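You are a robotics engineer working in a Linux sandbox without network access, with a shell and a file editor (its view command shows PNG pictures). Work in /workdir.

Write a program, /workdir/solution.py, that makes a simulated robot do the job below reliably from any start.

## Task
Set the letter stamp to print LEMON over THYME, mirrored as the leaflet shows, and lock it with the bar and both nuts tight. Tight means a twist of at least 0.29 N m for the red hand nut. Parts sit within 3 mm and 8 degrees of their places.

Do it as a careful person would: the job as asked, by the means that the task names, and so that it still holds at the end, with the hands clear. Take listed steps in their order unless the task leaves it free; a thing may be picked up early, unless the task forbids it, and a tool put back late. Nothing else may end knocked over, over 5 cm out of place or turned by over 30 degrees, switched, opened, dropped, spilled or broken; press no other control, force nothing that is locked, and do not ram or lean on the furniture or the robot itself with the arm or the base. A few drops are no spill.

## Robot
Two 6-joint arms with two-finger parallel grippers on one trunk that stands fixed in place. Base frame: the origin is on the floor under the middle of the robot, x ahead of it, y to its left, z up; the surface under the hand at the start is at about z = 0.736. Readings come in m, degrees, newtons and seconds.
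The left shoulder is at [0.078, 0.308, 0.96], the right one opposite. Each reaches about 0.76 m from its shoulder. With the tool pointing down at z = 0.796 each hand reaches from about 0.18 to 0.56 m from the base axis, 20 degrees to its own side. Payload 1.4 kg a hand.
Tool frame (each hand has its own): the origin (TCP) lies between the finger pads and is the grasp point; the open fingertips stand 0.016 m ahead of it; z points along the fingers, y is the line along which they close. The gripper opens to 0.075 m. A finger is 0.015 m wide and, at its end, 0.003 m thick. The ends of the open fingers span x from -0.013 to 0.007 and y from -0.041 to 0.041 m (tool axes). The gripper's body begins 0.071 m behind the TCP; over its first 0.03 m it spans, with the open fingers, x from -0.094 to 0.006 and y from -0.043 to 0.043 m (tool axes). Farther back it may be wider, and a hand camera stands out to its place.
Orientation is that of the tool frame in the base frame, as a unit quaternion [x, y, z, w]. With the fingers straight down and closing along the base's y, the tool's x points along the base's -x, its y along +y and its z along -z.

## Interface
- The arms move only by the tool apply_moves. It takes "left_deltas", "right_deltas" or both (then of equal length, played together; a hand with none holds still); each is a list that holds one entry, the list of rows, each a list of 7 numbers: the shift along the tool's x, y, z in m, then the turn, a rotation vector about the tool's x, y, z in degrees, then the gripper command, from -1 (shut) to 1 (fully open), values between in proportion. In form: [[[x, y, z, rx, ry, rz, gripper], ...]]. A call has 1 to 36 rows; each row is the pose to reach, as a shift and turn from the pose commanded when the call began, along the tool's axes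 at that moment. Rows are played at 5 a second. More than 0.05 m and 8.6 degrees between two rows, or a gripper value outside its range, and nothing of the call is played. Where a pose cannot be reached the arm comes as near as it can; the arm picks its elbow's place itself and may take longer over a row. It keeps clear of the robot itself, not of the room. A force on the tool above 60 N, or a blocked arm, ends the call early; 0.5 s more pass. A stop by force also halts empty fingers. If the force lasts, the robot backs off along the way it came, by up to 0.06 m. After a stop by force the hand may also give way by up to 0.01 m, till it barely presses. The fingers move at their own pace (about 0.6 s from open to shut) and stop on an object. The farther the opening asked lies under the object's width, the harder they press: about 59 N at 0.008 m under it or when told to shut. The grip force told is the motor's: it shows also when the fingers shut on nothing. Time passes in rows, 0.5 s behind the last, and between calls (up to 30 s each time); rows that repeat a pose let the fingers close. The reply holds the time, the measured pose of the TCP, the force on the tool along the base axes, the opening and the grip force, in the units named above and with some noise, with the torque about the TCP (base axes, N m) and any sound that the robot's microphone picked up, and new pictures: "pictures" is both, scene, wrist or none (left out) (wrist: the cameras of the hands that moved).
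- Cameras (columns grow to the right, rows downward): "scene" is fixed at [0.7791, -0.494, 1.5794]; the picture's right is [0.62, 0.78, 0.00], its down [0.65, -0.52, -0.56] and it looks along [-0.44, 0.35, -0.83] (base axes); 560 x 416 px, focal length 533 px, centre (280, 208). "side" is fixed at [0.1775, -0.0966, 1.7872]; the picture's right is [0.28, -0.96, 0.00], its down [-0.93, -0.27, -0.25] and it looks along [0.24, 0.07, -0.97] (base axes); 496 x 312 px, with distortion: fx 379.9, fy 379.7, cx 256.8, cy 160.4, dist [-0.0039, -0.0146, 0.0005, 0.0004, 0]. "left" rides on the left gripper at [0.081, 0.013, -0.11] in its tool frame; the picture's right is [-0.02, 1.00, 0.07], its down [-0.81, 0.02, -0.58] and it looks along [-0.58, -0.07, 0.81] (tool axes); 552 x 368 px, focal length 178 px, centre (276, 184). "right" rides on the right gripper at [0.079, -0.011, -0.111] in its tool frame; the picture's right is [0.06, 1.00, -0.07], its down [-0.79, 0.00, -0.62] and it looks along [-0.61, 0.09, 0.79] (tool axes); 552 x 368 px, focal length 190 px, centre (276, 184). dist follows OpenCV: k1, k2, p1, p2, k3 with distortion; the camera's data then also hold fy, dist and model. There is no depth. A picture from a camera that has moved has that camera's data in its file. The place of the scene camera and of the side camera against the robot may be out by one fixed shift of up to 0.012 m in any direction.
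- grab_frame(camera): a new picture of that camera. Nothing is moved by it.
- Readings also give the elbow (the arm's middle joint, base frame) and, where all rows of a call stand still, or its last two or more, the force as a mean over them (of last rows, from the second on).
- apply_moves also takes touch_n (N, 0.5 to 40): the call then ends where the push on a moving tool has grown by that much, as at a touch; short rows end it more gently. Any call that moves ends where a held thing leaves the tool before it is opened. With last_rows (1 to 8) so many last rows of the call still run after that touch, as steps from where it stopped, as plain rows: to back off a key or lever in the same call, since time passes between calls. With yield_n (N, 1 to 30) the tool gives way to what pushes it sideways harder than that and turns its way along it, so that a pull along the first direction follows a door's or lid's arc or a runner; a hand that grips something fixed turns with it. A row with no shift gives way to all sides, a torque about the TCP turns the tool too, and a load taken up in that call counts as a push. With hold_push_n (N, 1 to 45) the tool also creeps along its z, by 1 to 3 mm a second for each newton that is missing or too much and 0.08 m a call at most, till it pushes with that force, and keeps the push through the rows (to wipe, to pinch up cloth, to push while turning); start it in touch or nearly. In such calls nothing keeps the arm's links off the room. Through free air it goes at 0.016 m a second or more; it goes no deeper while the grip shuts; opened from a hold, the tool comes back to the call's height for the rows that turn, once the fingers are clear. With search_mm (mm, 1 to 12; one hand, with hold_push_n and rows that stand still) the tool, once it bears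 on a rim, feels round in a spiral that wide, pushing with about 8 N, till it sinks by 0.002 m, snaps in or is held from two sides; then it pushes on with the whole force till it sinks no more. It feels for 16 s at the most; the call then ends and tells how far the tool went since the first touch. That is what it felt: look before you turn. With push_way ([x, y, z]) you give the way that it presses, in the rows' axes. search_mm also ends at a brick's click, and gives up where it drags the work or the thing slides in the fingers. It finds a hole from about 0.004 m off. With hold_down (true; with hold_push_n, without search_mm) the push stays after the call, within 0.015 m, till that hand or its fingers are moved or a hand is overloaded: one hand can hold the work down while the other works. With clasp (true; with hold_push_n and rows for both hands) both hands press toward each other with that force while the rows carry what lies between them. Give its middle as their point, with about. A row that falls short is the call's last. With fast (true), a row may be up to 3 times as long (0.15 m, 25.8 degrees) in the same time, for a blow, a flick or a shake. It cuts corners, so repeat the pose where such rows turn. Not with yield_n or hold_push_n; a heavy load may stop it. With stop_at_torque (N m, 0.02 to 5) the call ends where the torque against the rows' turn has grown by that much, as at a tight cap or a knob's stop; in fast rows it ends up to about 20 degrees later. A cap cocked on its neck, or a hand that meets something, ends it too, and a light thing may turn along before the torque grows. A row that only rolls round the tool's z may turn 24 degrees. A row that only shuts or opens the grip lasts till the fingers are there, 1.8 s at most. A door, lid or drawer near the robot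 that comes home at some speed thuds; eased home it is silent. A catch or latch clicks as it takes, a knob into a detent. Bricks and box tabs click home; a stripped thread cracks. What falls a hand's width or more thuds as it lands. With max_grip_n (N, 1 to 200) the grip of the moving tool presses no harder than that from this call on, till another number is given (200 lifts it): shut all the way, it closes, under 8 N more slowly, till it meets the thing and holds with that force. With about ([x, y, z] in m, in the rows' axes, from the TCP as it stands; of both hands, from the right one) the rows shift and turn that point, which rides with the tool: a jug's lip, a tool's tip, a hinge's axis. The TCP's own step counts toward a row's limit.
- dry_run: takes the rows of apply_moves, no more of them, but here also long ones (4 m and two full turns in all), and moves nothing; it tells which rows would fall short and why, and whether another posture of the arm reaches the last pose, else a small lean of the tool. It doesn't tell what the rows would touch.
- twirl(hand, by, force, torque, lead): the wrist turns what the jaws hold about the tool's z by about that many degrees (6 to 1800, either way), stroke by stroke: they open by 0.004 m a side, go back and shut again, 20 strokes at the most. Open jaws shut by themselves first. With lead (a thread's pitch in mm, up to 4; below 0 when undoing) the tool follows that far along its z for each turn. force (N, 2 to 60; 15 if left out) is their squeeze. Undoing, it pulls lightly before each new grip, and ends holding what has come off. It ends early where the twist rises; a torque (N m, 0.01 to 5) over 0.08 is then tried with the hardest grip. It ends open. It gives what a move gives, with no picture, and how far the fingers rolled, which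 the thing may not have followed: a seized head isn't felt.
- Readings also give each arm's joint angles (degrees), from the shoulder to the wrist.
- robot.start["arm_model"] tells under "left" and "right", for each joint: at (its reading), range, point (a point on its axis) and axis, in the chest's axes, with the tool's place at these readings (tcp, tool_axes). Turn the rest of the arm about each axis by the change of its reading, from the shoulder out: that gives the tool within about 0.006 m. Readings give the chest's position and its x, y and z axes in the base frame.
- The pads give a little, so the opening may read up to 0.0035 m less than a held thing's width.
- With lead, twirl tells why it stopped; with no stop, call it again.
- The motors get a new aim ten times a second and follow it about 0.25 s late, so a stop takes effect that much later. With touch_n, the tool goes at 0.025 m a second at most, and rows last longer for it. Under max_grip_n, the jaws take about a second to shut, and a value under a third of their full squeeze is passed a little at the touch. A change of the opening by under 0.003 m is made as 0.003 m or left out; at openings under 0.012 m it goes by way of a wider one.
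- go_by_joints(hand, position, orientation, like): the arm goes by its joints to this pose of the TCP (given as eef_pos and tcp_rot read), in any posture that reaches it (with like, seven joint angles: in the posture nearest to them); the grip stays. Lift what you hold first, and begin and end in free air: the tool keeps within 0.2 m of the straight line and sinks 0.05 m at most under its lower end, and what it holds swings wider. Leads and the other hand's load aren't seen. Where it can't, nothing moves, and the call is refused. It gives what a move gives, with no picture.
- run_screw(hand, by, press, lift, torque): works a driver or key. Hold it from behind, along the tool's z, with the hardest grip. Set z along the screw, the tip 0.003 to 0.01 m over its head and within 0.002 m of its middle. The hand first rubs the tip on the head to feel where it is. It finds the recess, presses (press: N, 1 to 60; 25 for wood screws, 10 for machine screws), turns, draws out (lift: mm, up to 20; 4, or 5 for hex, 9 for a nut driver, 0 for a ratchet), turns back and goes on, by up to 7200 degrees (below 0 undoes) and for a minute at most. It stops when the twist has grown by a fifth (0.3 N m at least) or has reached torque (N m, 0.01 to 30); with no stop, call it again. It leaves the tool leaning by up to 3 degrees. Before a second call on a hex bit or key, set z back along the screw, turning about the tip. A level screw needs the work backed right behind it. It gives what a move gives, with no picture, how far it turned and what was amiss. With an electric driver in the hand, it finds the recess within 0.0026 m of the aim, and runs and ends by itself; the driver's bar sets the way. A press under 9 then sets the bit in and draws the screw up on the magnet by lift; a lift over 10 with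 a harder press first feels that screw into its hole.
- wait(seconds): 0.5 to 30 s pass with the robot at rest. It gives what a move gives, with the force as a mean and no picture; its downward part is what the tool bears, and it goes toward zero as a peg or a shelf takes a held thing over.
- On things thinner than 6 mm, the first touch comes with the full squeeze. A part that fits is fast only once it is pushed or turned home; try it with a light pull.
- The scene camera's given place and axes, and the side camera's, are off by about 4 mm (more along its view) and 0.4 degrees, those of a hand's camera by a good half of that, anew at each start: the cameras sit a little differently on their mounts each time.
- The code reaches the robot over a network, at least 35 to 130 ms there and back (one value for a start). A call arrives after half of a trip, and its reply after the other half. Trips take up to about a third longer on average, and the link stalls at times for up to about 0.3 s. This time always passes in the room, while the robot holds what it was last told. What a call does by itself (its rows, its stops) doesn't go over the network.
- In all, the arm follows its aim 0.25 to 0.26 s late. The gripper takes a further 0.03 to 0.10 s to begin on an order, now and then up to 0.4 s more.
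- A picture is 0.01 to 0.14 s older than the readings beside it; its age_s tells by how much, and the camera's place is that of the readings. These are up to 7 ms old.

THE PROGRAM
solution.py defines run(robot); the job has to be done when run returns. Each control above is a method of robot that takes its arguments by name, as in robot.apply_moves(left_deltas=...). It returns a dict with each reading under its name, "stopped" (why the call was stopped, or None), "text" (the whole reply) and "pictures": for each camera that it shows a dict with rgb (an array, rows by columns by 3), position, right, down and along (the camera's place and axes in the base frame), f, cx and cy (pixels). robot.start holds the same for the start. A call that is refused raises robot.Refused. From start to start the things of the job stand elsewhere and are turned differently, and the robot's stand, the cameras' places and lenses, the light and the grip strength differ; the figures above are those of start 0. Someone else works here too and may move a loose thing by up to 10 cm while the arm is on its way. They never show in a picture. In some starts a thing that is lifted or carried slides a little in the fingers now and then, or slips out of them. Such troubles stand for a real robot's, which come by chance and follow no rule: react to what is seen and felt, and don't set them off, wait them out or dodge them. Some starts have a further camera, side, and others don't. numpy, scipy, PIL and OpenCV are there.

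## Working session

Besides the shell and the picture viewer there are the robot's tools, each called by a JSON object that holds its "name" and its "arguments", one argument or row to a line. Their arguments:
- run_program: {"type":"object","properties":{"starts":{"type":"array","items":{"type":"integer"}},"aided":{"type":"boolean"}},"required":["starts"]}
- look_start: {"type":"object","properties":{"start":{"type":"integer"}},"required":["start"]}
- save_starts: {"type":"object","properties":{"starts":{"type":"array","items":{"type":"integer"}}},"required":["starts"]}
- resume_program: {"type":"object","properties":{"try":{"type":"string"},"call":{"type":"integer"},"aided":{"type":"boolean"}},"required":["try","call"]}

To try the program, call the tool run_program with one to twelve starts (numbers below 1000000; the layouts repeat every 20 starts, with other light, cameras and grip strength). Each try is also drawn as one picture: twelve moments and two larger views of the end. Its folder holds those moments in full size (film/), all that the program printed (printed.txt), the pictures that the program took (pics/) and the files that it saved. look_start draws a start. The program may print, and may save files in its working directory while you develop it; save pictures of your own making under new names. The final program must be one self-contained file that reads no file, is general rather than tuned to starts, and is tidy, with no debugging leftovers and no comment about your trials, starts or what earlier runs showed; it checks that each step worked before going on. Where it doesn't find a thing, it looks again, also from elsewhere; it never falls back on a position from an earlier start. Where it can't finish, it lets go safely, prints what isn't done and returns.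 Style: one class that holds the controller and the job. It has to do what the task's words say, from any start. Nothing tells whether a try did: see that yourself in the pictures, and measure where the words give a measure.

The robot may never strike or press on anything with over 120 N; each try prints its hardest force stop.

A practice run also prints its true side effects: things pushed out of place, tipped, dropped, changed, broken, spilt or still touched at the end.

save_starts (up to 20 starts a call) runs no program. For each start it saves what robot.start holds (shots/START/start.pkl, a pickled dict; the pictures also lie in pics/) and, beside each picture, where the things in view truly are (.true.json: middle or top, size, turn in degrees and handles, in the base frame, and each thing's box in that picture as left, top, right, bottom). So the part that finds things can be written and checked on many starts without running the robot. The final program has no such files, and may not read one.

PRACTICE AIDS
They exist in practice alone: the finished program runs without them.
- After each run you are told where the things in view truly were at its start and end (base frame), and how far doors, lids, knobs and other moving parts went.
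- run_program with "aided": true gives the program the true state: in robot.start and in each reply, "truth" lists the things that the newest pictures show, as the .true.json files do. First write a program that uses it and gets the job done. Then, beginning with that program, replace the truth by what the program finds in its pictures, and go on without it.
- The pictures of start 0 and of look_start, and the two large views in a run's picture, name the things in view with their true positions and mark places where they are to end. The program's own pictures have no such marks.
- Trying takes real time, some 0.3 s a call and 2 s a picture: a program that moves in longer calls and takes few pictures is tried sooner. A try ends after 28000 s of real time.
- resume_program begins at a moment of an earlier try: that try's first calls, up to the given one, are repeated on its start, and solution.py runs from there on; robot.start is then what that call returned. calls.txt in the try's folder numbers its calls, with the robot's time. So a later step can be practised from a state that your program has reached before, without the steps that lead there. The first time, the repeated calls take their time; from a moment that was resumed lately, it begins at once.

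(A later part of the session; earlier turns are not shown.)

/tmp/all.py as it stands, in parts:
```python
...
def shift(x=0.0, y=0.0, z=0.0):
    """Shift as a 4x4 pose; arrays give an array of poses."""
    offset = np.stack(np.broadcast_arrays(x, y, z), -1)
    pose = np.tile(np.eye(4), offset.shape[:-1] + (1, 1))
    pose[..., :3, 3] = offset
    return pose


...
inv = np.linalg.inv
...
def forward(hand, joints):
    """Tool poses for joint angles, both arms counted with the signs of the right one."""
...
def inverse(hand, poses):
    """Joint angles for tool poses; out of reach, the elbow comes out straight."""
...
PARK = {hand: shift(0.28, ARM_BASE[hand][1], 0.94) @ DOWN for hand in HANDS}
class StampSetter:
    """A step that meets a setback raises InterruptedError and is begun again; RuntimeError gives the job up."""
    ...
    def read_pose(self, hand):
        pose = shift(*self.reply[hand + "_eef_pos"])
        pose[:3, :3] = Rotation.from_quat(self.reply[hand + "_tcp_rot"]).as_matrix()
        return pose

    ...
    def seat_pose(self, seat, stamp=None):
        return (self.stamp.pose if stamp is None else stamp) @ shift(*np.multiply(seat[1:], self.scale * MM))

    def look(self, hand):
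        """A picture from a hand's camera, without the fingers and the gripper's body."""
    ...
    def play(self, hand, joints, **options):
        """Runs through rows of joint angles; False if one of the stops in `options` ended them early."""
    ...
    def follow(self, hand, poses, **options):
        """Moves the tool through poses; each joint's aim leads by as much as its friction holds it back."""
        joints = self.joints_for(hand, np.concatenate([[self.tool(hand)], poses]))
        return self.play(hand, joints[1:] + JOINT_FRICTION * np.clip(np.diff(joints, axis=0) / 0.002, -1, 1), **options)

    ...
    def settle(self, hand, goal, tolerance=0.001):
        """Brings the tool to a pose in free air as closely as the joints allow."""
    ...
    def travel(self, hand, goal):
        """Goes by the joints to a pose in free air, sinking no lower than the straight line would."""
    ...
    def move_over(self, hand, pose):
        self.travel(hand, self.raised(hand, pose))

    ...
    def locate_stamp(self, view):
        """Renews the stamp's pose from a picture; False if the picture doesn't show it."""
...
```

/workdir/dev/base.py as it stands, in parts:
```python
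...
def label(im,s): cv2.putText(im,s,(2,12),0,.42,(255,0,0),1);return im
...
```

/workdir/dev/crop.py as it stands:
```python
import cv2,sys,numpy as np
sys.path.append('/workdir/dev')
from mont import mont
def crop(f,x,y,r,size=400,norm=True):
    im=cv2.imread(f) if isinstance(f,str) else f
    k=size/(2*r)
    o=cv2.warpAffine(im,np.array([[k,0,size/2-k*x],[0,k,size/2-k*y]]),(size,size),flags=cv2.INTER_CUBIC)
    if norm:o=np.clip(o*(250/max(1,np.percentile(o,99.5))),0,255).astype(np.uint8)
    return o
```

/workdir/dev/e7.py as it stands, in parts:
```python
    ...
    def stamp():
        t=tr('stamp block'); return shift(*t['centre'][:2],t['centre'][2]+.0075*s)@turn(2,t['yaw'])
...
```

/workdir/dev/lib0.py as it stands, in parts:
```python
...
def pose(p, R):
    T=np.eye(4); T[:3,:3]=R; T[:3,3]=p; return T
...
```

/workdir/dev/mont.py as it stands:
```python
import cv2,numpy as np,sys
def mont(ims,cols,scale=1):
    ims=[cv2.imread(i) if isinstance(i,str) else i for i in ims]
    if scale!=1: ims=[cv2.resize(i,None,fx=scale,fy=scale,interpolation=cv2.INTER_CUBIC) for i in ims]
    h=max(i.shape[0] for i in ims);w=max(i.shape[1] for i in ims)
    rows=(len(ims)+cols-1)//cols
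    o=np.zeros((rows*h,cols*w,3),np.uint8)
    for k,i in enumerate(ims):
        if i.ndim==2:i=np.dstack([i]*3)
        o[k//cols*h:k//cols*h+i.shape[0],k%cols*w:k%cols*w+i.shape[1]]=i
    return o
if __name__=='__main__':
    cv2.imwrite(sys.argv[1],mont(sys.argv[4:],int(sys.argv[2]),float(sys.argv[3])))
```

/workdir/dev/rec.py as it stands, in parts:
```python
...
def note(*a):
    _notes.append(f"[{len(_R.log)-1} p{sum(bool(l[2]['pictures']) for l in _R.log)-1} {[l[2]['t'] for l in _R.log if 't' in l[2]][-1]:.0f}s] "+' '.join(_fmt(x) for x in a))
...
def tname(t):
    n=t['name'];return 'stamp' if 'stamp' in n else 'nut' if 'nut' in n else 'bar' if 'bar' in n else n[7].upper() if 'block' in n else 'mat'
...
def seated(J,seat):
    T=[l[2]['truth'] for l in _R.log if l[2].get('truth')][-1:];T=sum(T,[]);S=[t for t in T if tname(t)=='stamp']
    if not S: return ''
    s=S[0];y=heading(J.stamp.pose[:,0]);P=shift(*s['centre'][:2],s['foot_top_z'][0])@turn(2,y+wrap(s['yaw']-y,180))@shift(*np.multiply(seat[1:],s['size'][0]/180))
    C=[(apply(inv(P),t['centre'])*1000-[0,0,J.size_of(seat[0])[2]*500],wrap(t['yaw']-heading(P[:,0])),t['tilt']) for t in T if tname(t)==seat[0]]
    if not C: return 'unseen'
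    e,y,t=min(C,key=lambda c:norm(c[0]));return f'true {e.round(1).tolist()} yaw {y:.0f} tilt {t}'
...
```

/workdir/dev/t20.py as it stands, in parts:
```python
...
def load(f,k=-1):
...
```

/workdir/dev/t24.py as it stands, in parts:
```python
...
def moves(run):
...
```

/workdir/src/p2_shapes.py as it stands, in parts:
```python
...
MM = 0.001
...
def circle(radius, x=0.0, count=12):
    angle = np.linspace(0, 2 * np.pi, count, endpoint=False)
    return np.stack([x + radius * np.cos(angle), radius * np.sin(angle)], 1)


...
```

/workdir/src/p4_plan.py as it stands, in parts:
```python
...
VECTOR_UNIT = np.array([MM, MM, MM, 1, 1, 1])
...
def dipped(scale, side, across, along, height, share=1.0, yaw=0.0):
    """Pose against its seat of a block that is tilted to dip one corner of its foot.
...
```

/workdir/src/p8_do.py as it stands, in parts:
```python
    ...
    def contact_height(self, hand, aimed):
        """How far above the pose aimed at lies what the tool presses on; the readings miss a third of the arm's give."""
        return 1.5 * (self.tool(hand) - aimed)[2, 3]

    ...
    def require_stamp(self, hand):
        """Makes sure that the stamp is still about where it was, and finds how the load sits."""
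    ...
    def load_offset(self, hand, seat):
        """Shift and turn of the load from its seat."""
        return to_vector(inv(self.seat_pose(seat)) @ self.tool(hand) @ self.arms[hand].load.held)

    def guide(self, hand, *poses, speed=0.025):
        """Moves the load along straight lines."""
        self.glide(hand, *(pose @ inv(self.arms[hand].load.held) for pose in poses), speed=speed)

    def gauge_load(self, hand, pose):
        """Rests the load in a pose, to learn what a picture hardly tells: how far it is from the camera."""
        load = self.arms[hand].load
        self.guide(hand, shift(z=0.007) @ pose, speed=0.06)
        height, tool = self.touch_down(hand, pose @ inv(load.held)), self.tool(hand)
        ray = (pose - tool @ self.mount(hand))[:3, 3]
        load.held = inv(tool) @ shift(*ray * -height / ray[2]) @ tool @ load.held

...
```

```bash
cd /workdir && ls dev runs && cat dev/x_ins.py dev/rs.py dev/mk.sh dev/ed.py dev/nt.sh; cat dev/rec.py 2>/dev/null; sed -n 120,135p runs/020_start0/calls.txt
```

```text
dev:
a.png
b.png
base.py
blocks.pkl
c.png
crop.py
e1.py
e2.py
e3.py
e4.py
e5.py
e6.py
e7.py
e8.py
ed.py
g1.py
k1.py
k_1.pkl
k_13.pkl
k_14.pkl
k_17.pkl
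k_3.pkl
k_6.pkl
known.pkl
lay.py
lib0.py
mk.sh
mont.py
nt.sh
o1.txt
o2.txt
obs.pkl
par.sh
pv.py
rec.py
rs.py
sn.py
st_14.pkl
st_17.pkl
sv_1.pkl
sv_13.pkl
sv_14.pkl
sv_17.pkl
sv_3.pkl
sv_6.pkl
t1.py
t10.py
t11.py
t12.py
t13.py
t14.py
t15.py
t16.py
t17.py
t18.py
t19.py
t2.py
t20.py
t21.py
t22.py
t23.py
t24.py
t25.py
t3.py
t4.py
t5.py
t6.py
t7.py
t8.py
t9.py
truth.py
tv_1.pkl
tv_13.pkl
tv_14.pkl
tv_17.pkl
tv_3.pkl
tv_6.pkl
v0.py
v1.py
v2.py
v3.py
x_ins.py
x_survey.py

runs:
002_start14
003_start0
004_start0
005_start0
006_start0
007_start0
008_start0
009_start0
010_start0
010_start1
010_start2
010_start3
010_start4
010_start5
010_start6
010_start7
010_start8
010_start9
011_start0
011_start1
011_start3
011_start8
012_start2
012_start4
012_start9
013_start12
013_start13
013_start14
013_start17
013_start3
013_start6
014_start1
014_start13
014_start14
014_start17
014_start3
014_start6
015_start14
015_start17
016_start0
017_start0
018_start0
019_start0
020_start0
021_start0


def _spy(J,hand,seat,*tag):
    J.robot.grab_frame(camera=hand);a=J.arms[hand];s=[t for t in _R.log[-1][2]['truth'] if tname(t)=='stamp'][0]
    note('   SPY',*tag,'est',(J.load_offset(hand,seat)/VECTOR_UNIT)[:3],J.reply[hand+'_ft_force'][2],seated(J,seat),'stamp',apply(inv(J.stamp.pose),s['centre'])[:2]*1000)
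def _try(self,hand,seat,side,err,V,spy=False):
    load=self.arms[hand].load;E=np.eye(4)
    def poses(*steps): return [self.seat_pose(seat)@E@dipped(self.scale,side,*s) for s in steps]
    self.move_over(hand,self.seat_pose(seat)@inv(load.held));self.require_stamp(hand)
    self.gauge_load(hand,*poses((-7,0,0,0)))
    if V==1:
        self.guide(hand,*poses((-5,0,5,0),(0,4,5)),speed=0.04);self.locate_stamp(self.look(hand))
        E=shift(err[0]*MM,err[1]*MM)
        self.settle(hand,poses((3.5,4,3))[0]@inv(load.held))
        steps=[(3.5,4,3),(3.5,4,-3),(1,-7,-3.5),(-7,-4,-5.5),(-5,-4,-9,0),(-3,-3,-10,0,2),(2,2,-10,0,-2),(0,0,-13,0)]
    else:
        E=shift(err[0]*MM,err[1]*MM)
        self.guide(hand,*poses((-5,0,5,0),(0,5,5)),speed=0.04)
        self.settle(hand,poses((6,6,3))[0]@inv(load.held),0.003)
        steps=[(6,6,3),(5,6,-3.5),(-2,4,-3),(3,-2,-3),(-2,-9,-3.5),(-8,-5,-5.5),(-5,-6,-9,0),(-3,-3,-10,0,2),(2,2,-10,0,-2),(0,0,-13,0)]
    P=poses(*steps)
    if spy:
        _spy(self,hand,seat,'above')
        for a,b,s in zip(P,P[1:5],steps[1:]):
            self.follow(hand,between(a@inv(load.held),b@inv(load.held),ease(5))[1:]);_spy(self,hand,seat,s)
        self.guide(hand,*P[5:])
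    else: self.guide(hand,*P[1:])
    z=self.contact_height(hand,P[-1]@inv(load.held))*1000-13
    _spy(self,hand,seat,'RESULT V',V,'side',side,'err',err,'z',z)
    return z
def _ins(self, hand, seat, attempt):
    for err in ((0,0),(2,2),(-2,2),(2,-2),(-2,-2)):
        for V in (1,2):
            for side in (-1,1):
                _try(self,hand,seat,side,err,V,spy=err==(0,0) and side<0)
    raise RuntimeError('stop')
StampSetter.insert_block=_ins
# rs.py run call [extra files]: builds solution.py with the state kept at that call
import sys,pickle,zlib,base64,os
F=open(f'/workdir/runs/{sys.argv[1]}/states.pkl','rb');S=[]
try:
    while 1:S.append(pickle.load(F))
except EOFError:pass
print([c for c,s in S]);s=[s for c,s in S if c==int(sys.argv[2])][-1]
open('/tmp/state.py','w').write('\n_STATE='+repr(base64.b64encode(zlib.compress(pickle.dumps(s))))+'\n')
os.system('sh /workdir/dev/mk.sh /tmp/state.py '+' '.join(sys.argv[3:]))
#!/bin/sh
cd /workdir; cat src/p*.py "$@" dev/rec.py > solution.py; python -m py_compile solution.py && wc -l solution.py
import re,glob
def _file(pat):
    F=[f for f in sorted(glob.glob('/workdir/src/p*.py')) if re.search(pat,open(f).read(),re.M)];assert len(F)==1,(pat,F);return F[0]
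def sub(a,b):
    f=_file(re.escape(a));s=open(f).read();assert s.count(a)==1,(f,a,s.count(a));open(f,'w').write(s.replace(a,b))
def method(name,new):
    f=_file(r'^    def '+name+r'\(');s=open(f).read();m=re.search(r'^    def '+name+r'\(.*?(?=\n+    def |\n+    # ---|\n+def |\n+class |\n*\Z)',s,re.S|re.M)
    a,b=s[:m.start()],s[m.end():]
    open(f,'w').write(a+new.strip('\n')+b if new.strip() else a.rstrip('\n')+b)
def function(name,new):
    f=_file(r'^def '+name+r'\(');s=open(f).read();m=re.search(r'^def '+name+r'\(.*?(?=\n+[^\s]|\n*\Z)',s,re.S|re.M)
    a,b=s[:m.start()],s[m.end():]
    open(f,'w').write(a+new.strip('\n')+b if new.strip() else a.rstrip('\n')+b)
#!/bin/sh
# nt.sh run [grep -E pattern] : short notes
grep -E -e "${2:-.}" /workdir/runs/$1/notes.txt | grep -v -e settle -e keep | sed 's/^\[\([0-9]*\) \(p[0-9]*\) [0-9]*s\] */\1 \2 /' | cut -c1-${3:-200}


# ---- development recorder
import pickle as _pk, traceback as _tb, time as _time, zlib as _zl
_run=run
class _Rec:
    def __init__(s,r): s.r=r;s.start=r.start;s.Refused=r.Refused;s.log=[];s.add('start',{},r.start)
    def add(s,n,kw,o):
        o=dict(o);o['pictures']={c:dict(p,rgb=_zl.crc32(np.ascontiguousarray(p['rgb']).tobytes())) for c,p in (o.get('pictures') or {}).items()};s.log.append((n,kw,o))
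    def __getattr__(s,n):
        def f(**kw):
            o=getattr(s.r,n)(**kw);s.add(n,kw,o);return o
        return f
_notes=[]
def note(*a):
    _notes.append(f"[{len(_R.log)-1} p{sum(bool(l[2]['pictures']) for l in _R.log)-1} {[l[2]['t'] for l in _R.log if 't' in l[2]][-1]:.0f}s] "+' '.join(_fmt(x) for x in a))
def run(robot):
    global _R
    _R=_Rec(robot);t0=_time.process_time()
    try: _run(_R)
    except Exception: _notes.append(_tb.format_exc());print(_notes[-1][-120:])
    finally:
        note('cpu',_time.process_time()-t0)
        _pk.dump(_R.log,open('log.pkl','wb'));open('notes.txt','w').write('\n'.join(_notes)+'\n')
def tname(t):
    n=t['name'];return 'stamp' if 'stamp' in n else 'nut' if 'nut' in n else 'bar' if 'bar' in n else n[7].upper() if 'block' in n else 'mat'
def versus(J,th,back=None):
    c=J.middle_of(th);L=[l[2]['truth'] for l in _R.log if l[2].get('truth') and l[2]['pictures']];T=sum(L[-1:] if th.checked else L,[])
    T=[t for t in T if tname(t)!='mat']
    if not T: return ''
    t=min(T,key=lambda t:norm(c[:2]-t['centre'][:2]));e=(c-t['centre'])*1000
    if norm(e[:2])>25: return '(FALSE)'
    return '('+('' if tname(t)==th.name else '!'+tname(t)+' ')+f"{e[0]:.0f},{e[1]:.0f},{e[2]:.0f};{wrap(heading(th.pose[:,0])-t['yaw'],SYMMETRY.get(th.name,360)):.0f}"+(f";T{t['tilt']}" if t['tilt'] else '')+')'
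_snaps=[]
def snap(m,tag):
    if hasattr(m,'debug'):
        _snaps.append((len(_R.log)-1,f'{tag} {m.name} {m.score:.2f}',m.debug[0].astype(np.float16),m.debug[1].astype(np.float16)));_pk.dump(_snaps[-1],open('snaps.pkl','ab'))
def keep(J):
    note('keep');_pk.dump((len(_R.log)-1,{k:v for k,v in vars(J).items() if k not in('robot','reply','views')}),open('states.pkl','ab'))
    open('notes.txt','w').write('\n'.join(_notes)+'\n')
def restore(J):
    if '_STATE' not in globals(): return False
    import base64;vars(J).update(_pk.loads(_zl.decompress(base64.b64decode(_STATE))));return True
def seated(J,seat):
    T=[l[2]['truth'] for l in _R.log if l[2].get('truth')][-1:];T=sum(T,[]);S=[t for t in T if tname(t)=='stamp']
    if not S: return ''
    s=S[0];y=heading(J.stamp.pose[:,0]);P=shift(*s['centre'][:2],s['foot_top_z'][0])@turn(2,y+wrap(s['yaw']-y,180))@shift(*np.multiply(seat[1:],s['size'][0]/180))
    C=[(apply(inv(P),t['centre'])*1000-[0,0,J.size_of(seat[0])[2]*500],wrap(t['yaw']-heading(P[:,0])),t['tilt']) for t in T if tname(t)==seat[0]]
    if not C: return 'unseen'
    e,y,t=min(C,key=lambda c:norm(c[0]));return f'true {e.round(1).tolist()} yaw {y:.0f} tilt {t}'
def _fmt(x,n=2):
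    if isinstance(x,(float,np.floating)): return f'{round(float(x),n):g}'
    if isinstance(x,(list,tuple,np.ndarray)) and np.ndim(np.array(x,object)): return '['+' '.join(_fmt(y,1 if isinstance(y,(float,np.floating)) and abs(y)>1 else 2) for y in x)+']'
    return str(x)
120 208.7 s apply_moves
121 210.3 s apply_moves
122 213.3 s apply_moves
123 221.1 s apply_moves
124 221.9 s apply_moves
125 223.5 s apply_moves
126 224.9 s apply_moves
127 225.7 s apply_moves
128 227.1 s apply_moves
129 227.2 s grab_frame
130 230.1 s apply_moves
131 230.2 s grab_frame
132 232.3 s apply_moves
133 232.3 s grab_frame
134 234.0 s apply_moves
135 234.1 s grab_frame
```

```bash
cd /workdir && python dev/rs.py 020_start0 42 dev/x_ins.py
```

```text
1684 solution.py
[2, 2, 23, 42, 89, 125, 144, 177, 198, 219, 242, 247, 255, 279, 298, 349, 375, 398, 427, 457, 510]
```

{"name": "resume_program", "arguments": {
  "try": "020_start0",
  "call": 129,
  "aided": true
}}

```text
start 0: the program ran to its end; ended at 638 s after 241 calls; force stops 0; side effects: ls type1 is still touched; ls type0 is still touched; picture: runs/022_start0/film.png
truly, at the start (base frame, m): letter stamp block middle [0.448, -0.168, 0.759], turned 13.0 degrees; letter l block middle [0.328, -0.05, 0.752], turned 63.0 degrees; letter e block middle [0.446, 0.005, 0.752], turned -38.0 degrees; letter m block middle [0.471, -0.073, 0.752], turned 161.0 degrees; letter o block middle [0.52, -0.031, 0.752], turned 110.0 degrees; letter n block middle [0.423, 0.264, 0.756], turned 131.0 degrees; letter t block middle [0.41, -0.036, 0.752], turned -160.0 degrees; letter h block middle [0.328, 0.016, 0.752], turned -36.0 degrees; letter y block middle [0.556, 0.106, 0.752], turned -44.0 degrees; letter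 m block middle [0.509, -0.432, 0.752], turned -114.0 degrees; letter e block middle [0.339, -0.328, 0.752], turned 88.0 degrees; brass lock bar middle [0.266, -0.101, 0.74], turned -86.0 degrees; red hand nut middle [0.418, 0.339, 0.742], turned 141.0 degrees; red hand nut middle [0.277, -0.267, 0.742], turned 25.0 degrees; short type mat middle [0.446, -0.315, 0.738], turned -90.0 degrees; letter r block middle [0.48, 0.185, 0.756], turned -88.0 degrees
truly, at the end (base frame, m): letter stamp block middle [0.439, -0.089, 0.759], turned -27.0 degrees; letter l block middle [0.475, -0.09, 0.775], turned -27.0 degrees; letter e block middle [0.459, -0.082, 0.774], turned -27.0 degrees; letter m block middle [0.481, -0.051, 0.752], turned 154.0 degrees; letter o block middle [0.52, -0.031, 0.752], turned 110.0 degrees; letter n block middle [0.423, 0.264, 0.756], turned 131.0 degrees; letter t block middle [0.416, -0.019, 0.752], turned -148.0 degrees; letter h block middle [0.328, 0.016, 0.752], turned -36.0 degrees; letter y block middle [0.556, 0.106, 0.752], turned -44.0 degrees; letter m block middle [0.509, -0.432, 0.752], turned -114.0 degrees; letter e block middle [0.339, -0.328, 0.752], turned 88.0 degrees; brass lock bar middle [0.266, -0.101, 0.74], turned -86.0 degrees; red hand nut middle [0.418, 0.339, 0.742], turned 141.0 degrees; red hand nut middle [0.277, -0.267, 0.742], turned 25.0 degrees; letter a block middle [0.41, 0.135, 0.756], turned -95.0 degrees; short type mat middle [0.446, -0.315, 0.738], turned -90.0 degrees
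    ~~~^^^^^^^^^^^^^^^^^^^^^
  File "solution.py", line 1629, in _ins
    raise RuntimeError('stop')
RuntimeError: stop
```

```bash
cd /workdir && sh dev/nt.sh 022_start0 "SPY|plan|grip" 230
```

```text
4 p3 plan E right cost 0.55 take 0.03 grip 10 slack 0 tilt 10.38 direct
10 p5 grip 13.6 14.59 59
23 p9 SPY above est [2.4 3.2 14.3] 3.2 true [-3.3, -0.1, 13.5] yaw 1 tilt 21 stamp [12.1 1.9]
25 p10 SPY [3.5 4 -3] est [3.7 2 7.8] 3.5 true [-3.3, -0.1, 7.5] yaw 0 tilt 21 stamp [12.1 1.9]
27 p11 SPY [1 -7 -3.5] est [0.87 -4.7 8.8] -2.4 true [-4.4, -2.7, 7.5] yaw 1 tilt 21 stamp [10.4 -2]
29 p12 SPY [-7 -4 -5.5] est [-3.7 -3.5 7.9] -2.1 true [-5.3, -3.1, 6.5] yaw 0 tilt 22 stamp [7.5 -3]
31 p13 SPY [-5 -4 -9 0] est [7.6 12.1 5.9] 15 true [-0.3, 2.6, 7.5] yaw 1 tilt 5 stamp [19.7 10.1]
33 p14 SPY RESULT V 1 side -1 err [0 0] z 3.74 est [8.5 13 5.9] 19.3 true [-0.3, 2.6, 7.5] yaw 1 tilt 4 stamp [19.7 10.1]
45 p17 SPY RESULT V 1 side 1 err [0 0] z -6.18 est [0.15 0.22 -1.1] 13.6 true [-0.3, -0.3, 1.5] yaw 1 tilt 0 stamp [11 0.76]
53 p19 SPY above est [4.7 2.6 13.7] 2.4 true [-0.6, 2.8, 14.5] yaw 1 tilt 21 stamp [9.9 -0.34]
55 p20 SPY [5 6 -3.5] est [4.2 3.9 7.7] 3.9 true [-1.9, 3.3, 8.5] yaw 0 tilt 21 stamp [11.2 -0.87]
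57 p21 SPY [-2 4 -3] est [-0.82 4.4 9] -2.4 true [-6.4, 3.5, 8.5] yaw 0 tilt 21 stamp [11.2 -0.87]
59 p22 SPY [3 -2 -3] est [1.5 -2.3 9] -2.9 true [-4.9, -2.4, 8.5] yaw 0 tilt 21 stamp [11.2 -0.87]
61 p23 SPY [-2 -9 -3.5] est [-1.5 -6.2 10.2] -1.2 true [-6.8, -5.4, 10.5] yaw 0 tilt 22 stamp [10.3 -1.3]
63 p24 SPY RESULT V 2 side -1 err [0 0] z 3.34 est [5.3 8.5 5.4] 17.9 true [-1.9, -3.1, 8.5] yaw -3 tilt 2 stamp [18.2 10.8]
73 p26 SPY RESULT V 2 side 1 err [0 0] z -5.95 est [0.3 1.6 -0.91] 15.3 true [-0.8, -0.6, 1.5] yaw 0 tilt 1 stamp [11.7 -0.02]
85 p29 SPY RESULT V 1 side -1 err [2 2] z 4.36 est [5.8 11.4 6.1] 16 true [-0.3, 2.6, 7.5] yaw 2 tilt 3 stamp [16.6 8]
97 p32 SPY RESULT V 1 side 1 err [2 2] z -6.74 est [1.4 2.1 -1.5] 12.2 true [-0.3, -0.3, 0.5] yaw 1 tilt 0 stamp [12.8 1.7]
107 p34 SPY RESULT V 2 side -1 err [2 2] z 2.73 est [4.6 8.5 4.9] 13.7 true [0.9, 3.9, 7.5] yaw 2 tilt 2 stamp [14.5 4.7]
117 p36 SPY RESULT V 2 side 1 err [2 2] z -7.08 est [0.59 2.6 -1.7] 8.6 true [-0.4, -0.7, 0.5] yaw 0 tilt 1 stamp [12 2.2]
128 p39 SPY RESULT V 1 side -1 err [-2 2] z 3.15 est [1.9 11.9 5.3] 13 true [-0.2, 0.9, 7.5] yaw 1 tilt 3 stamp [12.4 10]
138 p42 SPY RESULT V 1 side 1 err [-2 2] z -4.08 est [-2 3.3 0.33] 14.4 true [-0.4, -0.7, 2.5] yaw 0 tilt 1 stamp [9.2 3.4]
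148 p44 SPY RESULT V 2 side -1 err [-2 2] z 2.4 est [1.1 10.3 4.7] 12.9 true [0.2, 6.1, 7.5] yaw 1 tilt 2 stamp [10 4.2]
158 p46 SPY RESULT V 2 side 1 err [-2 2] z -6.14 est [-2.7 3.6 -1.1] 8.2 true [-0.1, 0.3, 1.5] yaw 0 tilt 1 stamp [7.6 3.5]
168 p49 SPY RESULT V 1 side -1 err [2 -2] z -3.1 est [2.8 2.2 1] 5.6 true [0.4, -0.6, 1.5] yaw 0 tilt 1 stamp [12.2 2.5]
178 p52 SPY RESULT V 1 side 1 err [2 -2] z -5.85 est [0.95 -2.1 -0.87] 9.5 true [-0.9, -0.2, 1.5] yaw 0 tilt 0 stamp [11.5 -1.9]
188 p54 SPY RESULT V 2 side -1 err [2 -2] z 2.66 est [3.6 3.2 4.9] 12.3 true [1.0, 5.7, 7.5] yaw 3 tilt 1 stamp [11.7 -1.1]
198 p56 SPY RESULT V 2 side 1 err [2 -2] z -6.88 est [0.5 -2 -1.6] 7.9 true [0.1, -0.7, 0.5] yaw 1 tilt 1 stamp [10.9 -0.66]
209 p59 SPY RESULT V 1 side -1 err [-2 -2] z -4.2 est [-0.88 1.7 0.28] 4.8 true [-1.0, -0.6, 2.5] yaw -1 tilt 1 stamp [9.5 3.4]
221 p62 SPY RESULT V 1 side 1 err [-2 -2] z -7.63 est [-2.5 -2.7 -2.1] 10.9 true [-0.1, -0.1, 0.5] yaw 0 tilt 0 stamp [8 -2]
231 p64 SPY RESULT V 2 side -1 err [-2 -2] z 3.35 est [1.9 6.2 5.4] 12.3 true [-0.6, -4.9, 8.5] yaw -3 tilt 2 stamp [13.4 11.1]
241 p66 SPY RESULT V 2 side 1 err [-2 -2] z -7.29 est [-3.1 -0.82 -1.8] 8.7 true [-0.7, -0.5, 0.5] yaw 0 tilt 1 stamp [7.1 -0.23]
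```

```bash
cd /workdir && cat dev/t24.py dev/base.py; python - <<'E'
import pickle
L=pickle.load(open('runs/022_start0/log.pkl','rb'))
print(L[32][2]['text']); print(L[32][2].keys())
E
```

```text
exec(open('/workdir/dev/base.py').read())
def moves(run):
    L=pickle.load(open(f'/workdir/runs/{run}/log.pkl','rb'));aim={h:meas(L[0][2],h) for h in HANDS};out=[];prev=L[0][2]
    for k,(n,kw,o) in enumerate(L):
        if n!='apply_moves': continue
        for h in HANDS:
            if h+'_deltas' in kw:
                P=np.array([aim[h]]+[aim[h]@from_vector(r) for r in kw[h+'_deltas'][0]]);Q=inverse(h,P)
                bad=o['stopped'] or 'out of reach' in o['text']
                aim[h]=meas(o,h) if bad else P[-1]
                if not bad: out.append((k,h,Q,inverse(h,meas(prev,h)),inverse(h,meas(o,h)),o))
        prev=o
    return out
if __name__=='__main__':
  for run in ['016_start0','015_start14','015_start17','014_start1','014_start3','014_start6']:
    M=[m for m in moves(run) if m[0]<70]
    for h in HANDS:
        A=[m for m in M if m[1]==h];lag=np.array([m[2][-1]-m[4] for m in A]);d=np.array([m[2][-1]-m[2][max(0,len(m[2])-4)] for m in A])
        s=''
        for j in range(6):
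            ok=abs(d[:,j])>.7
            if ok.sum()<3: s+='       -       |';continue
            X=np.c_[np.sign(d[ok,j]),np.ones(ok.sum())];c=np.linalg.lstsq(X,lag[ok,j],rcond=None)[0];s+=f'{c[0]:5.2f}{c[1]:5.2f}{np.std(lag[ok,j]-X@c):5.2f}|'
        print(run[4:],h[0],s)
  L=pickle.load(open('/workdir/runs/020_start0/log.pkl','rb'));last=None
  for k,(n,kw,o) in enumerate(L):
    for t in o.get('truth') or []:
        if tname(t)=='T' and o['pictures'] and k>290 and (last is None or norm(np.subtract(t['centre'],last))>.02): print(k,t['centre'],t['yaw'],t['tilt']);last=t['centre']
import os;os.environ['OMP_NUM_THREADS']='1';os.environ['OPENBLAS_NUM_THREADS']='1'
import glob,pickle,sys,time
_s=''.join(open(_f).read() for _f in sorted(glob.glob('/workdir/src/p*.py')));open('/tmp/all.py','w').write(_s);exec(compile(_s,'/tmp/all.py','exec'))
sys.path.append('/workdir/dev')
from mont import mont
from crop import crop
cv2.setNumThreads(1)
np.set_printoptions(precision=2,suppress=True,linewidth=200)
def meas(o,h):
    T=shift(*o[h+'_eef_pos']);T[:3,:3]=Rotation.from_quat(o[h+'_tcp_rot']).as_matrix();return T
def show(l,size=None,m=None):
    im=(255*(l/(m or np.percentile(l,99.5))).clip(0,1)**(1/2.2)).astype(np.uint8)[...,::-1]
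    if size: k=size/max(im.shape);im=cv2.resize(im,None,fx=k,fy=k,interpolation=cv2.INTER_CUBIC)
    return np.ascontiguousarray(im)
def tname(t):
    n=t['name'];return 'stamp' if 'stamp' in n else 'nut' if 'nut' in n else 'bar' if 'bar' in n else n[7].upper() if 'block' in n else 'mat'
def label(im,s): cv2.putText(im,s,(2,12),0,.42,(255,0,0),1);return im
class End(BaseException): pass
class Replay:
    class Refused(Exception): pass
    def __init__(s,d,stop=None):
        s.d=d if '/' in d else '/workdir/runs/'+d;s.log=pickle.load(open(s.d+'/log.pkl','rb'))[:stop];s.k=0;s.np=-1;s.N=sorted({int(os.path.basename(f).split('_')[0]) for f in glob.glob(s.d+'/pics/*.png')});s.start=s.next('start',{})
    def next(s,n,kw):
        if s.k>=len(s.log): raise End('log ended')
        m,k,o=s.log[s.k]
        if m!=n or set(k)!=set(kw) or k.get('camera')!=kw.get('camera'): raise End(f'diverged at {s.k}: {m} {list(k)} vs {n} {list(kw)}')
        s.k+=1;o=dict(o)
        if o['pictures']:
            s.np+=1;o['pictures']={c:dict(p,rgb=cv2.imread(f'{s.d}/pics/{s.N[s.np]:03d}_{c}.png')[...,::-1]) for c,p in o['pictures'].items()}
        return o
    def __getattr__(s,n): return lambda **kw:s.next(n,kw)
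QUIET=False
def note(*a):
    if not QUIET: print(*[np.round(x,2).tolist() if isinstance(x,(float,np.ndarray,np.floating)) else x for x in a])
def versus(*a): return ''
def keep(*a): pass
def snap(*a): pass
def restore(*a): return False
def seated(*a): return ''
def states(d):
    F=open(f'/workdir/runs/{d}/states.pkl','rb');S=[]
    try:
        while 1:S.append(pickle.load(F))
    except EOFError: return S
def at(d,call):
    """controller with the last state kept before that call, whose next robot call is number `call`"""
    J=StampSetter.__new__(StampSetter);vars(J).update([s for c,s in states(d) if c<call][-1]);R=J.robot=Replay(d)
    R.k=call;R.np=sum(bool(l[2]['pictures']) for l in R.log[:call])-1;J.reply=[l[2] for l in R.log[:call] if l[0]!='grab_frame'][-1];return J
t: 263.2
left_eef_pos: [0.2787, 0.3011, 0.9408]
left_tcp_rot: [0.004, 1.0, 0.001, -0.003]
left_ft_force: [4.5, -1.3, 0.4]
left_torque: [0.01, -0.01, -0.06]
left_opening: 0.0752
left_grasp_force: 0.0
left_joint angles: [-0.1, -0.9, 0.0, 114.5, 66.8, 90.1, -0.5]
left_elbow: [0.0759, 0.2999, 1.2241]
right_eef_pos: [0.4058, -0.1121, 0.7942]
right_tcp_rot: [0.193, 0.974, 0.013, 0.115]
right_ft_force: [1.7, -0.3, 19.3]
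right_torque: [0.01, 0.06, -0.07]
right_opening: 0.0136
right_grasp_force: 59.2
right_joint angles: [26.6, 33.5, 0.0, 104.6, 30.5, 96.9, 48.3]
right_elbow: [0.2081, -0.2259, 1.1799]
right joints allow a turn about the tool's z of: [70.0, -170.0]
chest position: [-0.0, 0.0001, 0.9601]
chest axes: [[1.0, 0.0, 0.0003], [0.0, 1.0, 0.0], [-0.0003, 0.0, 1.0]]
dict_keys(['stopped', 'text', 't', 'left_eef_pos', 'left_tcp_rot', 'left_ft_force', 'left_torque', 'left_opening', 'left_grasp_force', 'left_joint angles', 'left_elbow', 'right_eef_pos', 'right_tcp_rot', 'right_ft_force', 'right_torque', 'right_opening', 'right_grasp_force', 'right_joint angles', 'right_elbow', "right joints allow a turn about the tool's z of", 'chest position', 'chest axes', 'truth', 'pictures'])
```

```bash
cd /workdir && cat > dev/t26.py <<'E'
__name__='x'
exec(open('/workdir/dev/t24.py').read())
def jac(h,q):
    P=forward(h,q);Q=forward(h,q+np.degrees(1e-5)*np.eye(6))
    return np.c_[(Q-P)[:,:3,3],Rotation.from_matrix(Q[:,:3,:3]@P[:3,:3].T).as_rotvec()].T/1e-5
ims=[]
for run in ['022_start0','020_start0','015_start14']:
    M=moves(run)
    lag=np.array([np.radians(m[2][-1]-m[4]) for m in M]);tau=np.array([-jac(m[1],m[4]).T@np.r_[m[5][m[1]+'_ft_force'],m[5][m[1]+'_torque']] for m in M])
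    for j in range(6):
        c=np.polyfit(lag[:,j],tau[:,j],1);print(run,j,c,np.std(tau[:,j]-np.polyval(c,lag[:,j])),np.std(tau[:,j]),np.degrees(np.std(lag[:,j])))
        im=np.full((260,260,3),255,np.uint8);a=abs(lag[:,j]).max();b=abs(tau[:,j]).max()
        cv2.line(im,(0,130),(260,130),(200,200,200));cv2.line(im,(130,0),(130,260),(200,200,200))
        for x,y in zip(lag[:,j],tau[:,j]): cv2.circle(im,(int(130+125*x/a),int(130-125*y/b)),1,(0,0,0),-1)
        ims.append(label(im,f'j{j+1} {np.degrees(a):.1f}deg {b:.2f}Nm'))
cv2.imwrite('dev/a.png',np.vstack([np.hstack(ims[k:k+6]) for k in (0,6,12)]))
M=moves('022_start0')
for m in M:
    if 20<m[0]<75: print(m[0],m[2][-1]-m[4],m[5]['right_ft_force'],m[5]['right_torque'],(forward('right',m[4])-forward('right',m[2][-1]))[:3,3]*1000)
E
python dev/t26.py
```

```text
022_start0 0 [19.78  0.02] 0.3261751446486907 0.32764839659429906 0.08989404100838518
022_start0 1 [220.58   0.07] 1.505498901330885 2.159580787086499 0.40217324179629144
022_start0 2 [117.59   0.08] 1.8188672544254612 1.9486472757771556 0.3407053779562666
022_start0 3 [-0.46 -0.06] 1.2044624321150132 1.2044806727470427 0.8288255166856795
022_start0 4 [ 2.91 -0.  ] 0.12898374864796971 0.13107950070403224 0.45906300948147327
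022_start0 5 [6.78 0.02] 0.1839977672792109 0.19384951283051224 0.5158191521588235
020_start0 0 [22.75  0.  ] 0.3867154897004797 0.3924965862937434 0.16906299719959011
020_start0 1 [88.24  0.16] 1.8070894374150146 1.9799361398370883 0.5253135505695294
020_start0 2 [28.12  0.13] 2.015219612271865 2.052467067703762 0.7931660716270603
020_start0 3 [-8.14 -0.22] 1.4596036329971835 1.4634920886678529 0.7502839585493328
020_start0 4 [ 4.85 -0.  ] 0.16397123154030302 0.16740107214101863 0.39867783307550203
020_start0 5 [ 6.7  -0.01] 0.20559461892896128 0.21335287288762497 0.48778714930363615
015_start14 0 [13.11  0.02] 0.562592726054632 0.5633952768859417 0.13135225605350212
015_start14 1 [-30.46  -0.51] 1.0832378149800472 1.1001104864375184 0.36101653815106105
015_start14 2 [17.64 -0.6 ] 2.191265028948057 2.1949566091749495 0.41331048987516494
015_start14 3 [-11.71  -0.53] 1.9225705457792215 1.926712384849444 0.6176060595247794
015_start14 4 [0.73 0.02] 0.2459425585276475 0.2459967517170351 0.40659044845959164
015_start14 5 [15.86 -0.02] 0.24909747758482856 0.2934887074538965 0.5606824130995204
21 [ 0.14  0.34  0.48 -1.2   0.54 -0.38] [-3.3, -2.6, 2.8] [0.06, 0.04, -0.02] [-0.62  0.67  2.45]
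22 [-0.01  0.24  0.32 -0.92  0.31  0.29] [-0.4, -0.5, 3.2] [-0.04, 0.14, 0.09] [-1.15  0.29  1.48]
24 [ 0.23  0.29 -0.06 -0.31 -0.17 -0.2 ] [-0.9, -0.4, 3.5] [-0.1, 0.06, -0.03] [ 0.32 -2.01  1.15]
26 [-0.07 -0.34  0.27 -0.18 -0.35 -0.87] [5.5, 4.0, -2.4] [0.0, 0.06, -0.11] [ 0.69  0.21 -0.94]
28 [ 0.3  -0.14  0.1   0.21  0.16  0.62] [4.5, 2.1, -2.1] [-0.05, 0.07, 0.09] [ 1.52 -1.11 -0.21]
30 [ 0.    1.24  0.35  3.76 -0.07 -0.8 ] [-1.0, -1.0, 15.0] [0.07, -0.18, -0.03] [20.08 10.37  9.94]
32 [ 0.1   1.21  0.53  1.06  0.27 -1.08] [1.7, -0.3, 19.3] [0.01, 0.06, -0.07] [10.7   6.14 10.09]
34 [ 0.06 -0.19  0.    0.34  0.08  0.05] [1.6, 0.1, -4.2] [0.04, -0.03, 0.0] [ 1.01  0.3  -1.13]
35 [ 0.16  0.29 -0.01  0.52  0.69 -0.3 ] [1.0, 0.1, 1.2] [0.1, -0.06, 0.01] [2.13 2.34 1.95]
37 [ 0.07  0.17  0.33 -0.65  0.34  0.53] [-0.2, -0.6, 3.6] [0.0, 0.08, 0.11] [-0.51  0.03  2.37]
38 [ 0.12  0.73  0.44 -1.45 -0.43  0.44] [-3.2, -2.7, 12.1] [-0.15, 0.12, 0.06] [-0.17 -2.65  6.12]
39 [ 0.18  0.42 -0.03  0.66  1.28  0.84] [0.6, -0.4, 1.9] [0.06, 0.0, 0.06] [1.2  3.58 1.64]
41 [0.04 0.03 0.23 0.06 0.52 0.09] [-5.1, -4.8, 1.2] [0.09, 0.01, 0.05] [0.73 2.04 0.6 ]
42 [ 0.1  -0.41  0.54 -0.8   0.43 -0.74] [-0.8, -0.5, -2.6] [0.07, 0.04, -0.06] [-0.85  0.36 -1.14]
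43 [ 0.21 -0.27  0.37 -0.7  -0.22 -0.61] [3.3, 3.6, -2.1] [-0.09, 0.02, -0.09] [ 0.28 -2.08 -0.27]
44 [ 0.06  0.8   0.52 -1.4  -0.48 -0.96] [-2.2, -3.3, 13.6] [0.0, -0.19, -0.09] [ 1.07 -0.99  6.93]
46 [ 0.01  0.07 -0.13  0.66 -0.12  0.14] [-0.7, -0.4, -3.2] [0.01, -0.08, 0.0] [ 2.09  0.5  -0.06]
47 [ 0.04  0.22  0.26 -0.46 -0.16 -0.26] [-4.1, -3.0, 0.4] [0.0, 0.02, 0.02] [ 0.51 -0.42  2.46]
49 [ 0.02  0.48  0.25 -0.85 -0.35  0.35] [-0.1, -0.6, 3.6] [-0.11, 0.07, 0.04] [-0.18 -1.55  3.94]
50 [-0.02  0.56  0.51 -1.58  0.4  -0.53] [0.0, -0.5, 10.4] [-0.02, 0.04, -0.06] [-1.96  0.75  5.52]
51 [ 0.28 -0.2   0.41 -1.83  0.97 -0.54] [5.9, 3.4, -3.0] [0.01, 0.1, -0.01] [-4.58 -1.33 -2.24]
52 [ 0.07  0.4  -0.01 -0.92  0.23 -0.48] [-5.2, -2.8, 2.4] [-0.04, 0.04, -0.02] [-2.24 -0.85  1.16]
54 [ 0.18  0.42  0.02 -0.69  0.41  0.58] [0.1, -0.3, 3.9] [-0.09, 0.1, 0.08] [-1.4  -1.14  1.58]
56 [ 0.15 -0.31  0.12 -0.05  0.31  0.63] [5.4, 2.1, -2.4] [-0.03, 0.11, 0.09] [-0.28 -0.6  -1.65]
58 [-0.09 -0.02 -0.18 -0.26 -0.54 -0.63] [3.0, 2.8, -2.9] [-0.05, 0.05, -0.07] [-1.4  -1.61 -1.2 ]
60 [-0.02 -0.2   0.48 -0.44 -0.09 -0.69] [4.6, 3.4, -1.2] [-0.08, 0.06, -0.07] [1.21 0.96 0.43]
62 [-0.05  1.11  0.59 -0.09 -0.32 -0.87] [0.7, 0.3, 17.9] [-0.24, 0.18, -0.05] [6.62 3.14 9.61]
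64 [ 0.02 -0.45  0.14  0.3   0.07  0.12] [0.8, -0.7, -4.0] [0.03, -0.07, -0.02] [ 0.99  0.47 -2.36]
65 [ 0.18  0.19 -0.39  0.95  0.28 -0.11] [5.0, 3.1, -0.7] [0.05, -0.08, -0.02] [ 2.12  0.66 -0.2 ]
67 [ 0.24  0.33  0.21 -0.88 -0.47 -0.73] [-3.9, -2.5, 1.1] [-0.06, 0.02, -0.05] [ 0.36 -2.84  2.92]
68 [ 0.3   0.6   0.5  -1.25  0.36 -0.52] [-2.6, -0.4, 9.3] [-0.11, 0.07, -0.08] [ 0.4  -0.71  5.89]
69 [0.15 0.34 0.35 0.03 1.16 0.83] [-0.9, -0.9, 2.8] [0.07, 0.08, 0.04] [1.1  3.25 2.75]
70 [ 0.03  0.24  0.03 -0.48  0.68 -0.37] [-4.1, -3.1, 1.2] [0.05, 0.12, -0.08] [-1.76  1.    1.  ]
71 [ 0.19  0.78  0.14 -0.46  0.03  0.05] [2.2, 1.2, 9.3] [-0.1, -0.2, -0.01] [ 1.83 -0.6   5.83]
72 [ 0.11  0.9   0.32 -0.9  -0.12 -0.72] [1.8, 0.5, 15.3] [-0.03, -0.25, -0.12] [ 1.62 -0.07  7.25]
74 [ 0.1  -0.41 -0.02  0.67  0.02  0.1 ] [0.3, 0.0, -3.8] [0.0, -0.05, 0.0] [ 1.98  0.14 -2.77]
```

View /workdir/dev/a.png

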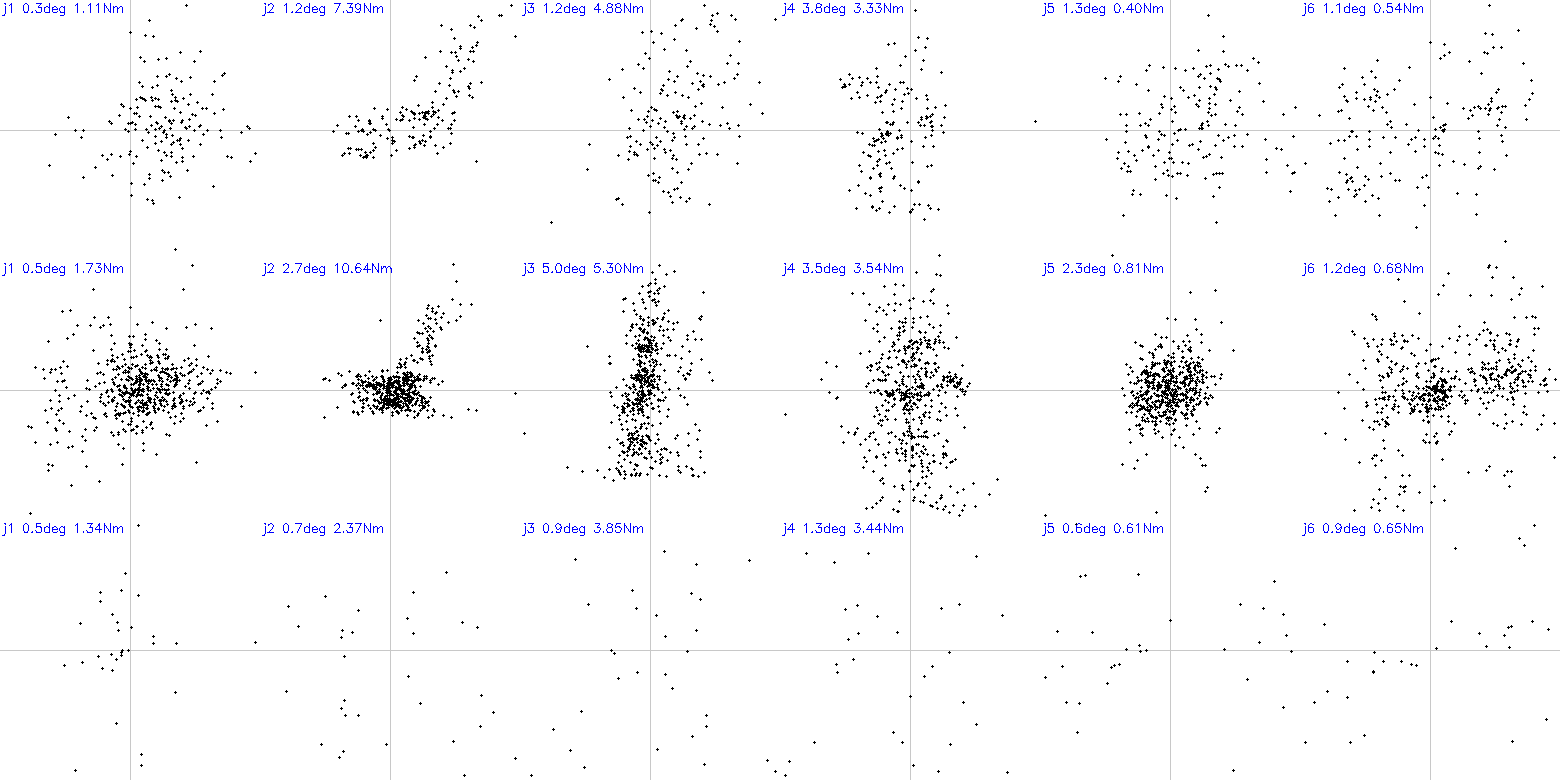

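```bash
cd /workdir && cat > dev/x_ins.py <<'E'


def _spy(J,hand,seat,*tag):
    J.robot.grab_frame(camera=hand);a=J.arms[hand];s=[t for t in _R.log[-1][2]['truth'] if tname(t)=='stamp'][0]
    note('   SPY',*tag,'est',(J.load_offset(hand,seat)/VECTOR_UNIT)[:3],J.reply[hand+'_ft_force'][2],seated(J,seat),'drift',(J.stamp.pose[:3,:3].T@np.subtract(s['centre'],J._c))[:2]*1000)
def _keys(keys):
    rows=np.cumsum([k[0] for k in keys]);return np.array([np.interp(np.arange(1,rows[-1]+1),rows,c) for c in np.array(keys,float).T[1:]]).T
def _try(self,hand,seat,side,err,V,spy=False):
    load=self.arms[hand].load;E=np.eye(4)
    def poses(*steps): return [self.seat_pose(seat)@E@dipped(self.scale,side,*s) for s in steps]
    self.move_over(hand,self.seat_pose(seat)@inv(load.held));self.require_stamp(hand)
    self._c=[t for t in _R.log[-1][2]['truth'] if tname(t)=='stamp'][0]['centre']
    self.gauge_load(hand,*poses((-7,0,0,0)))
    sh=0.75 if V==5 else 1
    self.guide(hand,*poses((-5,0,5,0),(0,4,5,sh)),speed=0.04);self.locate_stamp(self.look(hand))
    E=shift(err[0]*MM,err[1]*MM)
    self.settle(hand,poses((4,4.5,3,sh))[0]@inv(load.held),0.0015)
    S=_keys([(0,4,4.5,3,sh,0),(4,4,4.5,-4.5,sh,0),(8,1,-7,-4.5,sh,0),(8,-7,-5,-5.5,sh,0),(20,-5,-4,-8,0,0),(4,-3,-3,-10,0,2),(4,2,2,-10,0,-2),(4,0,0,-13,0,0)])
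    if V>3: S[4:-4,2]+=np.resize([0,1,0,-1],len(S)-8)*1.0
    P=np.array(poses(*S))@inv(load.held)
    if spy:
        _spy(self,hand,seat,'above')
        for a,b in ((0,4),(4,12),(12,20),(20,30),(30,40)):
            self.follow(hand,P[a:b]);_spy(self,hand,seat,S[b-1])
        self.follow(hand,P[40:])
    else: self.follow(hand,P)
    z=self.contact_height(hand,P[-1])*1000-13
    _spy(self,hand,seat,'RESULT V',V,'side',side,'err',err,'z',z)
    return z
def _ins(self, hand, seat, attempt):
    self.travel(hand,PARK[hand]);q=inverse(hand,self.arms[hand].aim)
    for j,v in enumerate((8,5,5,8,8,16)):
        for a,b in ((0,-3),(-3,0)):
            self.play(hand,[q+np.eye(6)[j]*v*k for k in np.linspace(a,b,4)[1:]]);r=[inverse(hand,self.read_pose(hand))]
            for _ in range(2): self.reply=self.robot.wait(seconds=0.5);r.append(inverse(hand,self.read_pose(hand)))
            note('TAIL',j,v*5,[(q+np.eye(6)[j]*v*b-x)[j] for x in r])
    for err in ((0,0),(2,2),(-2,2),(2,-2),(-2,-2)):
        for V,side in ((3,-1),(4,-1),(5,-1),(4,1)):
            _try(self,hand,seat,side,err,V,spy=err==(0,0) and side<0 and V<5)
    raise RuntimeError('stop')
StampSetter.insert_block=_ins
E
python dev/rs.py 020_start0 42 dev/x_ins.py
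```

```text
1688 solution.py
[2, 2, 23, 42, 89, 125, 144, 177, 198, 219, 242, 247, 255, 279, 298, 349, 375, 398, 427, 457, 510]
```

{"name": "resume_program", "arguments": {
  "try": "020_start0",
  "call": 129,
  "aided": true
}}

```text
start 0: the program ran to its end; ended at 779 s after 310 calls; force stops 0; side effects: ls type0 is still touched; ls type1 is still touched; picture: runs/023_start0/film.png
truly, at the start (base frame, m): letter stamp block middle [0.448, -0.168, 0.759], turned 13.0 degrees; letter l block middle [0.328, -0.05, 0.752], turned 63.0 degrees; letter e block middle [0.446, 0.005, 0.752], turned -38.0 degrees; letter m block middle [0.471, -0.073, 0.752], turned 161.0 degrees; letter o block middle [0.52, -0.031, 0.752], turned 110.0 degrees; letter n block middle [0.423, 0.264, 0.756], turned 131.0 degrees; letter t block middle [0.41, -0.036, 0.752], turned -160.0 degrees; letter h block middle [0.328, 0.016, 0.752], turned -36.0 degrees; letter y block middle [0.556, 0.106, 0.752], turned -44.0 degrees; letter m block middle [0.509, -0.432, 0.752], turned -114.0 degrees; letter e block middle [0.339, -0.328, 0.752], turned 88.0 degrees; brass lock bar middle [0.266, -0.101, 0.74], turned -86.0 degrees; red hand nut middle [0.418, 0.339, 0.742], turned 141.0 degrees; red hand nut middle [0.277, -0.267, 0.742], turned 25.0 degrees; short type mat middle [0.446, -0.315, 0.738], turned -90.0 degrees; letter r block middle [0.48, 0.185, 0.756], turned -88.0 degrees
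truly, at the end (base frame, m): letter stamp block middle [0.368, -0.117, 0.759], turned -28.0 degrees; letter l block middle [0.404, -0.117, 0.78], turned -32.0 degrees; letter e block middle [0.388, -0.11, 0.778], turned -28.0 degrees; letter m block middle [0.471, -0.073, 0.752], turned 161.0 degrees; letter o block middle [0.52, -0.031, 0.752], turned 110.0 degrees; letter n block middle [0.423, 0.264, 0.756], turned 131.0 degrees; letter t block middle [0.41, -0.036, 0.752], turned -160.0 degrees; letter h block middle [0.328, 0.016, 0.752], turned -36.0 degrees; letter y block middle [0.556, 0.106, 0.752], turned -44.0 degrees; letter m block middle [0.509, -0.432, 0.752], turned -114.0 degrees; letter e block middle [0.339, -0.328, 0.752], turned 88.0 degrees; brass lock bar middle [0.261, -0.102, 0.74], turned -89.0 degrees; red hand nut middle [0.418, 0.339, 0.742], turned 141.0 degrees; red hand nut middle [0.277, -0.267, 0.742], turned 25.0 degrees; short type mat middle [0.446, -0.315, 0.738], turned -90.0 degrees; letter a block middle [0.41, 0.135, 0.756], turned -95.0 degrees
    ~~~^^^^^^^^^^^^^^^^^^^^^
  File "solution.py", line 1633, in _ins
    raise RuntimeError('stop')
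RuntimeError: stop
```

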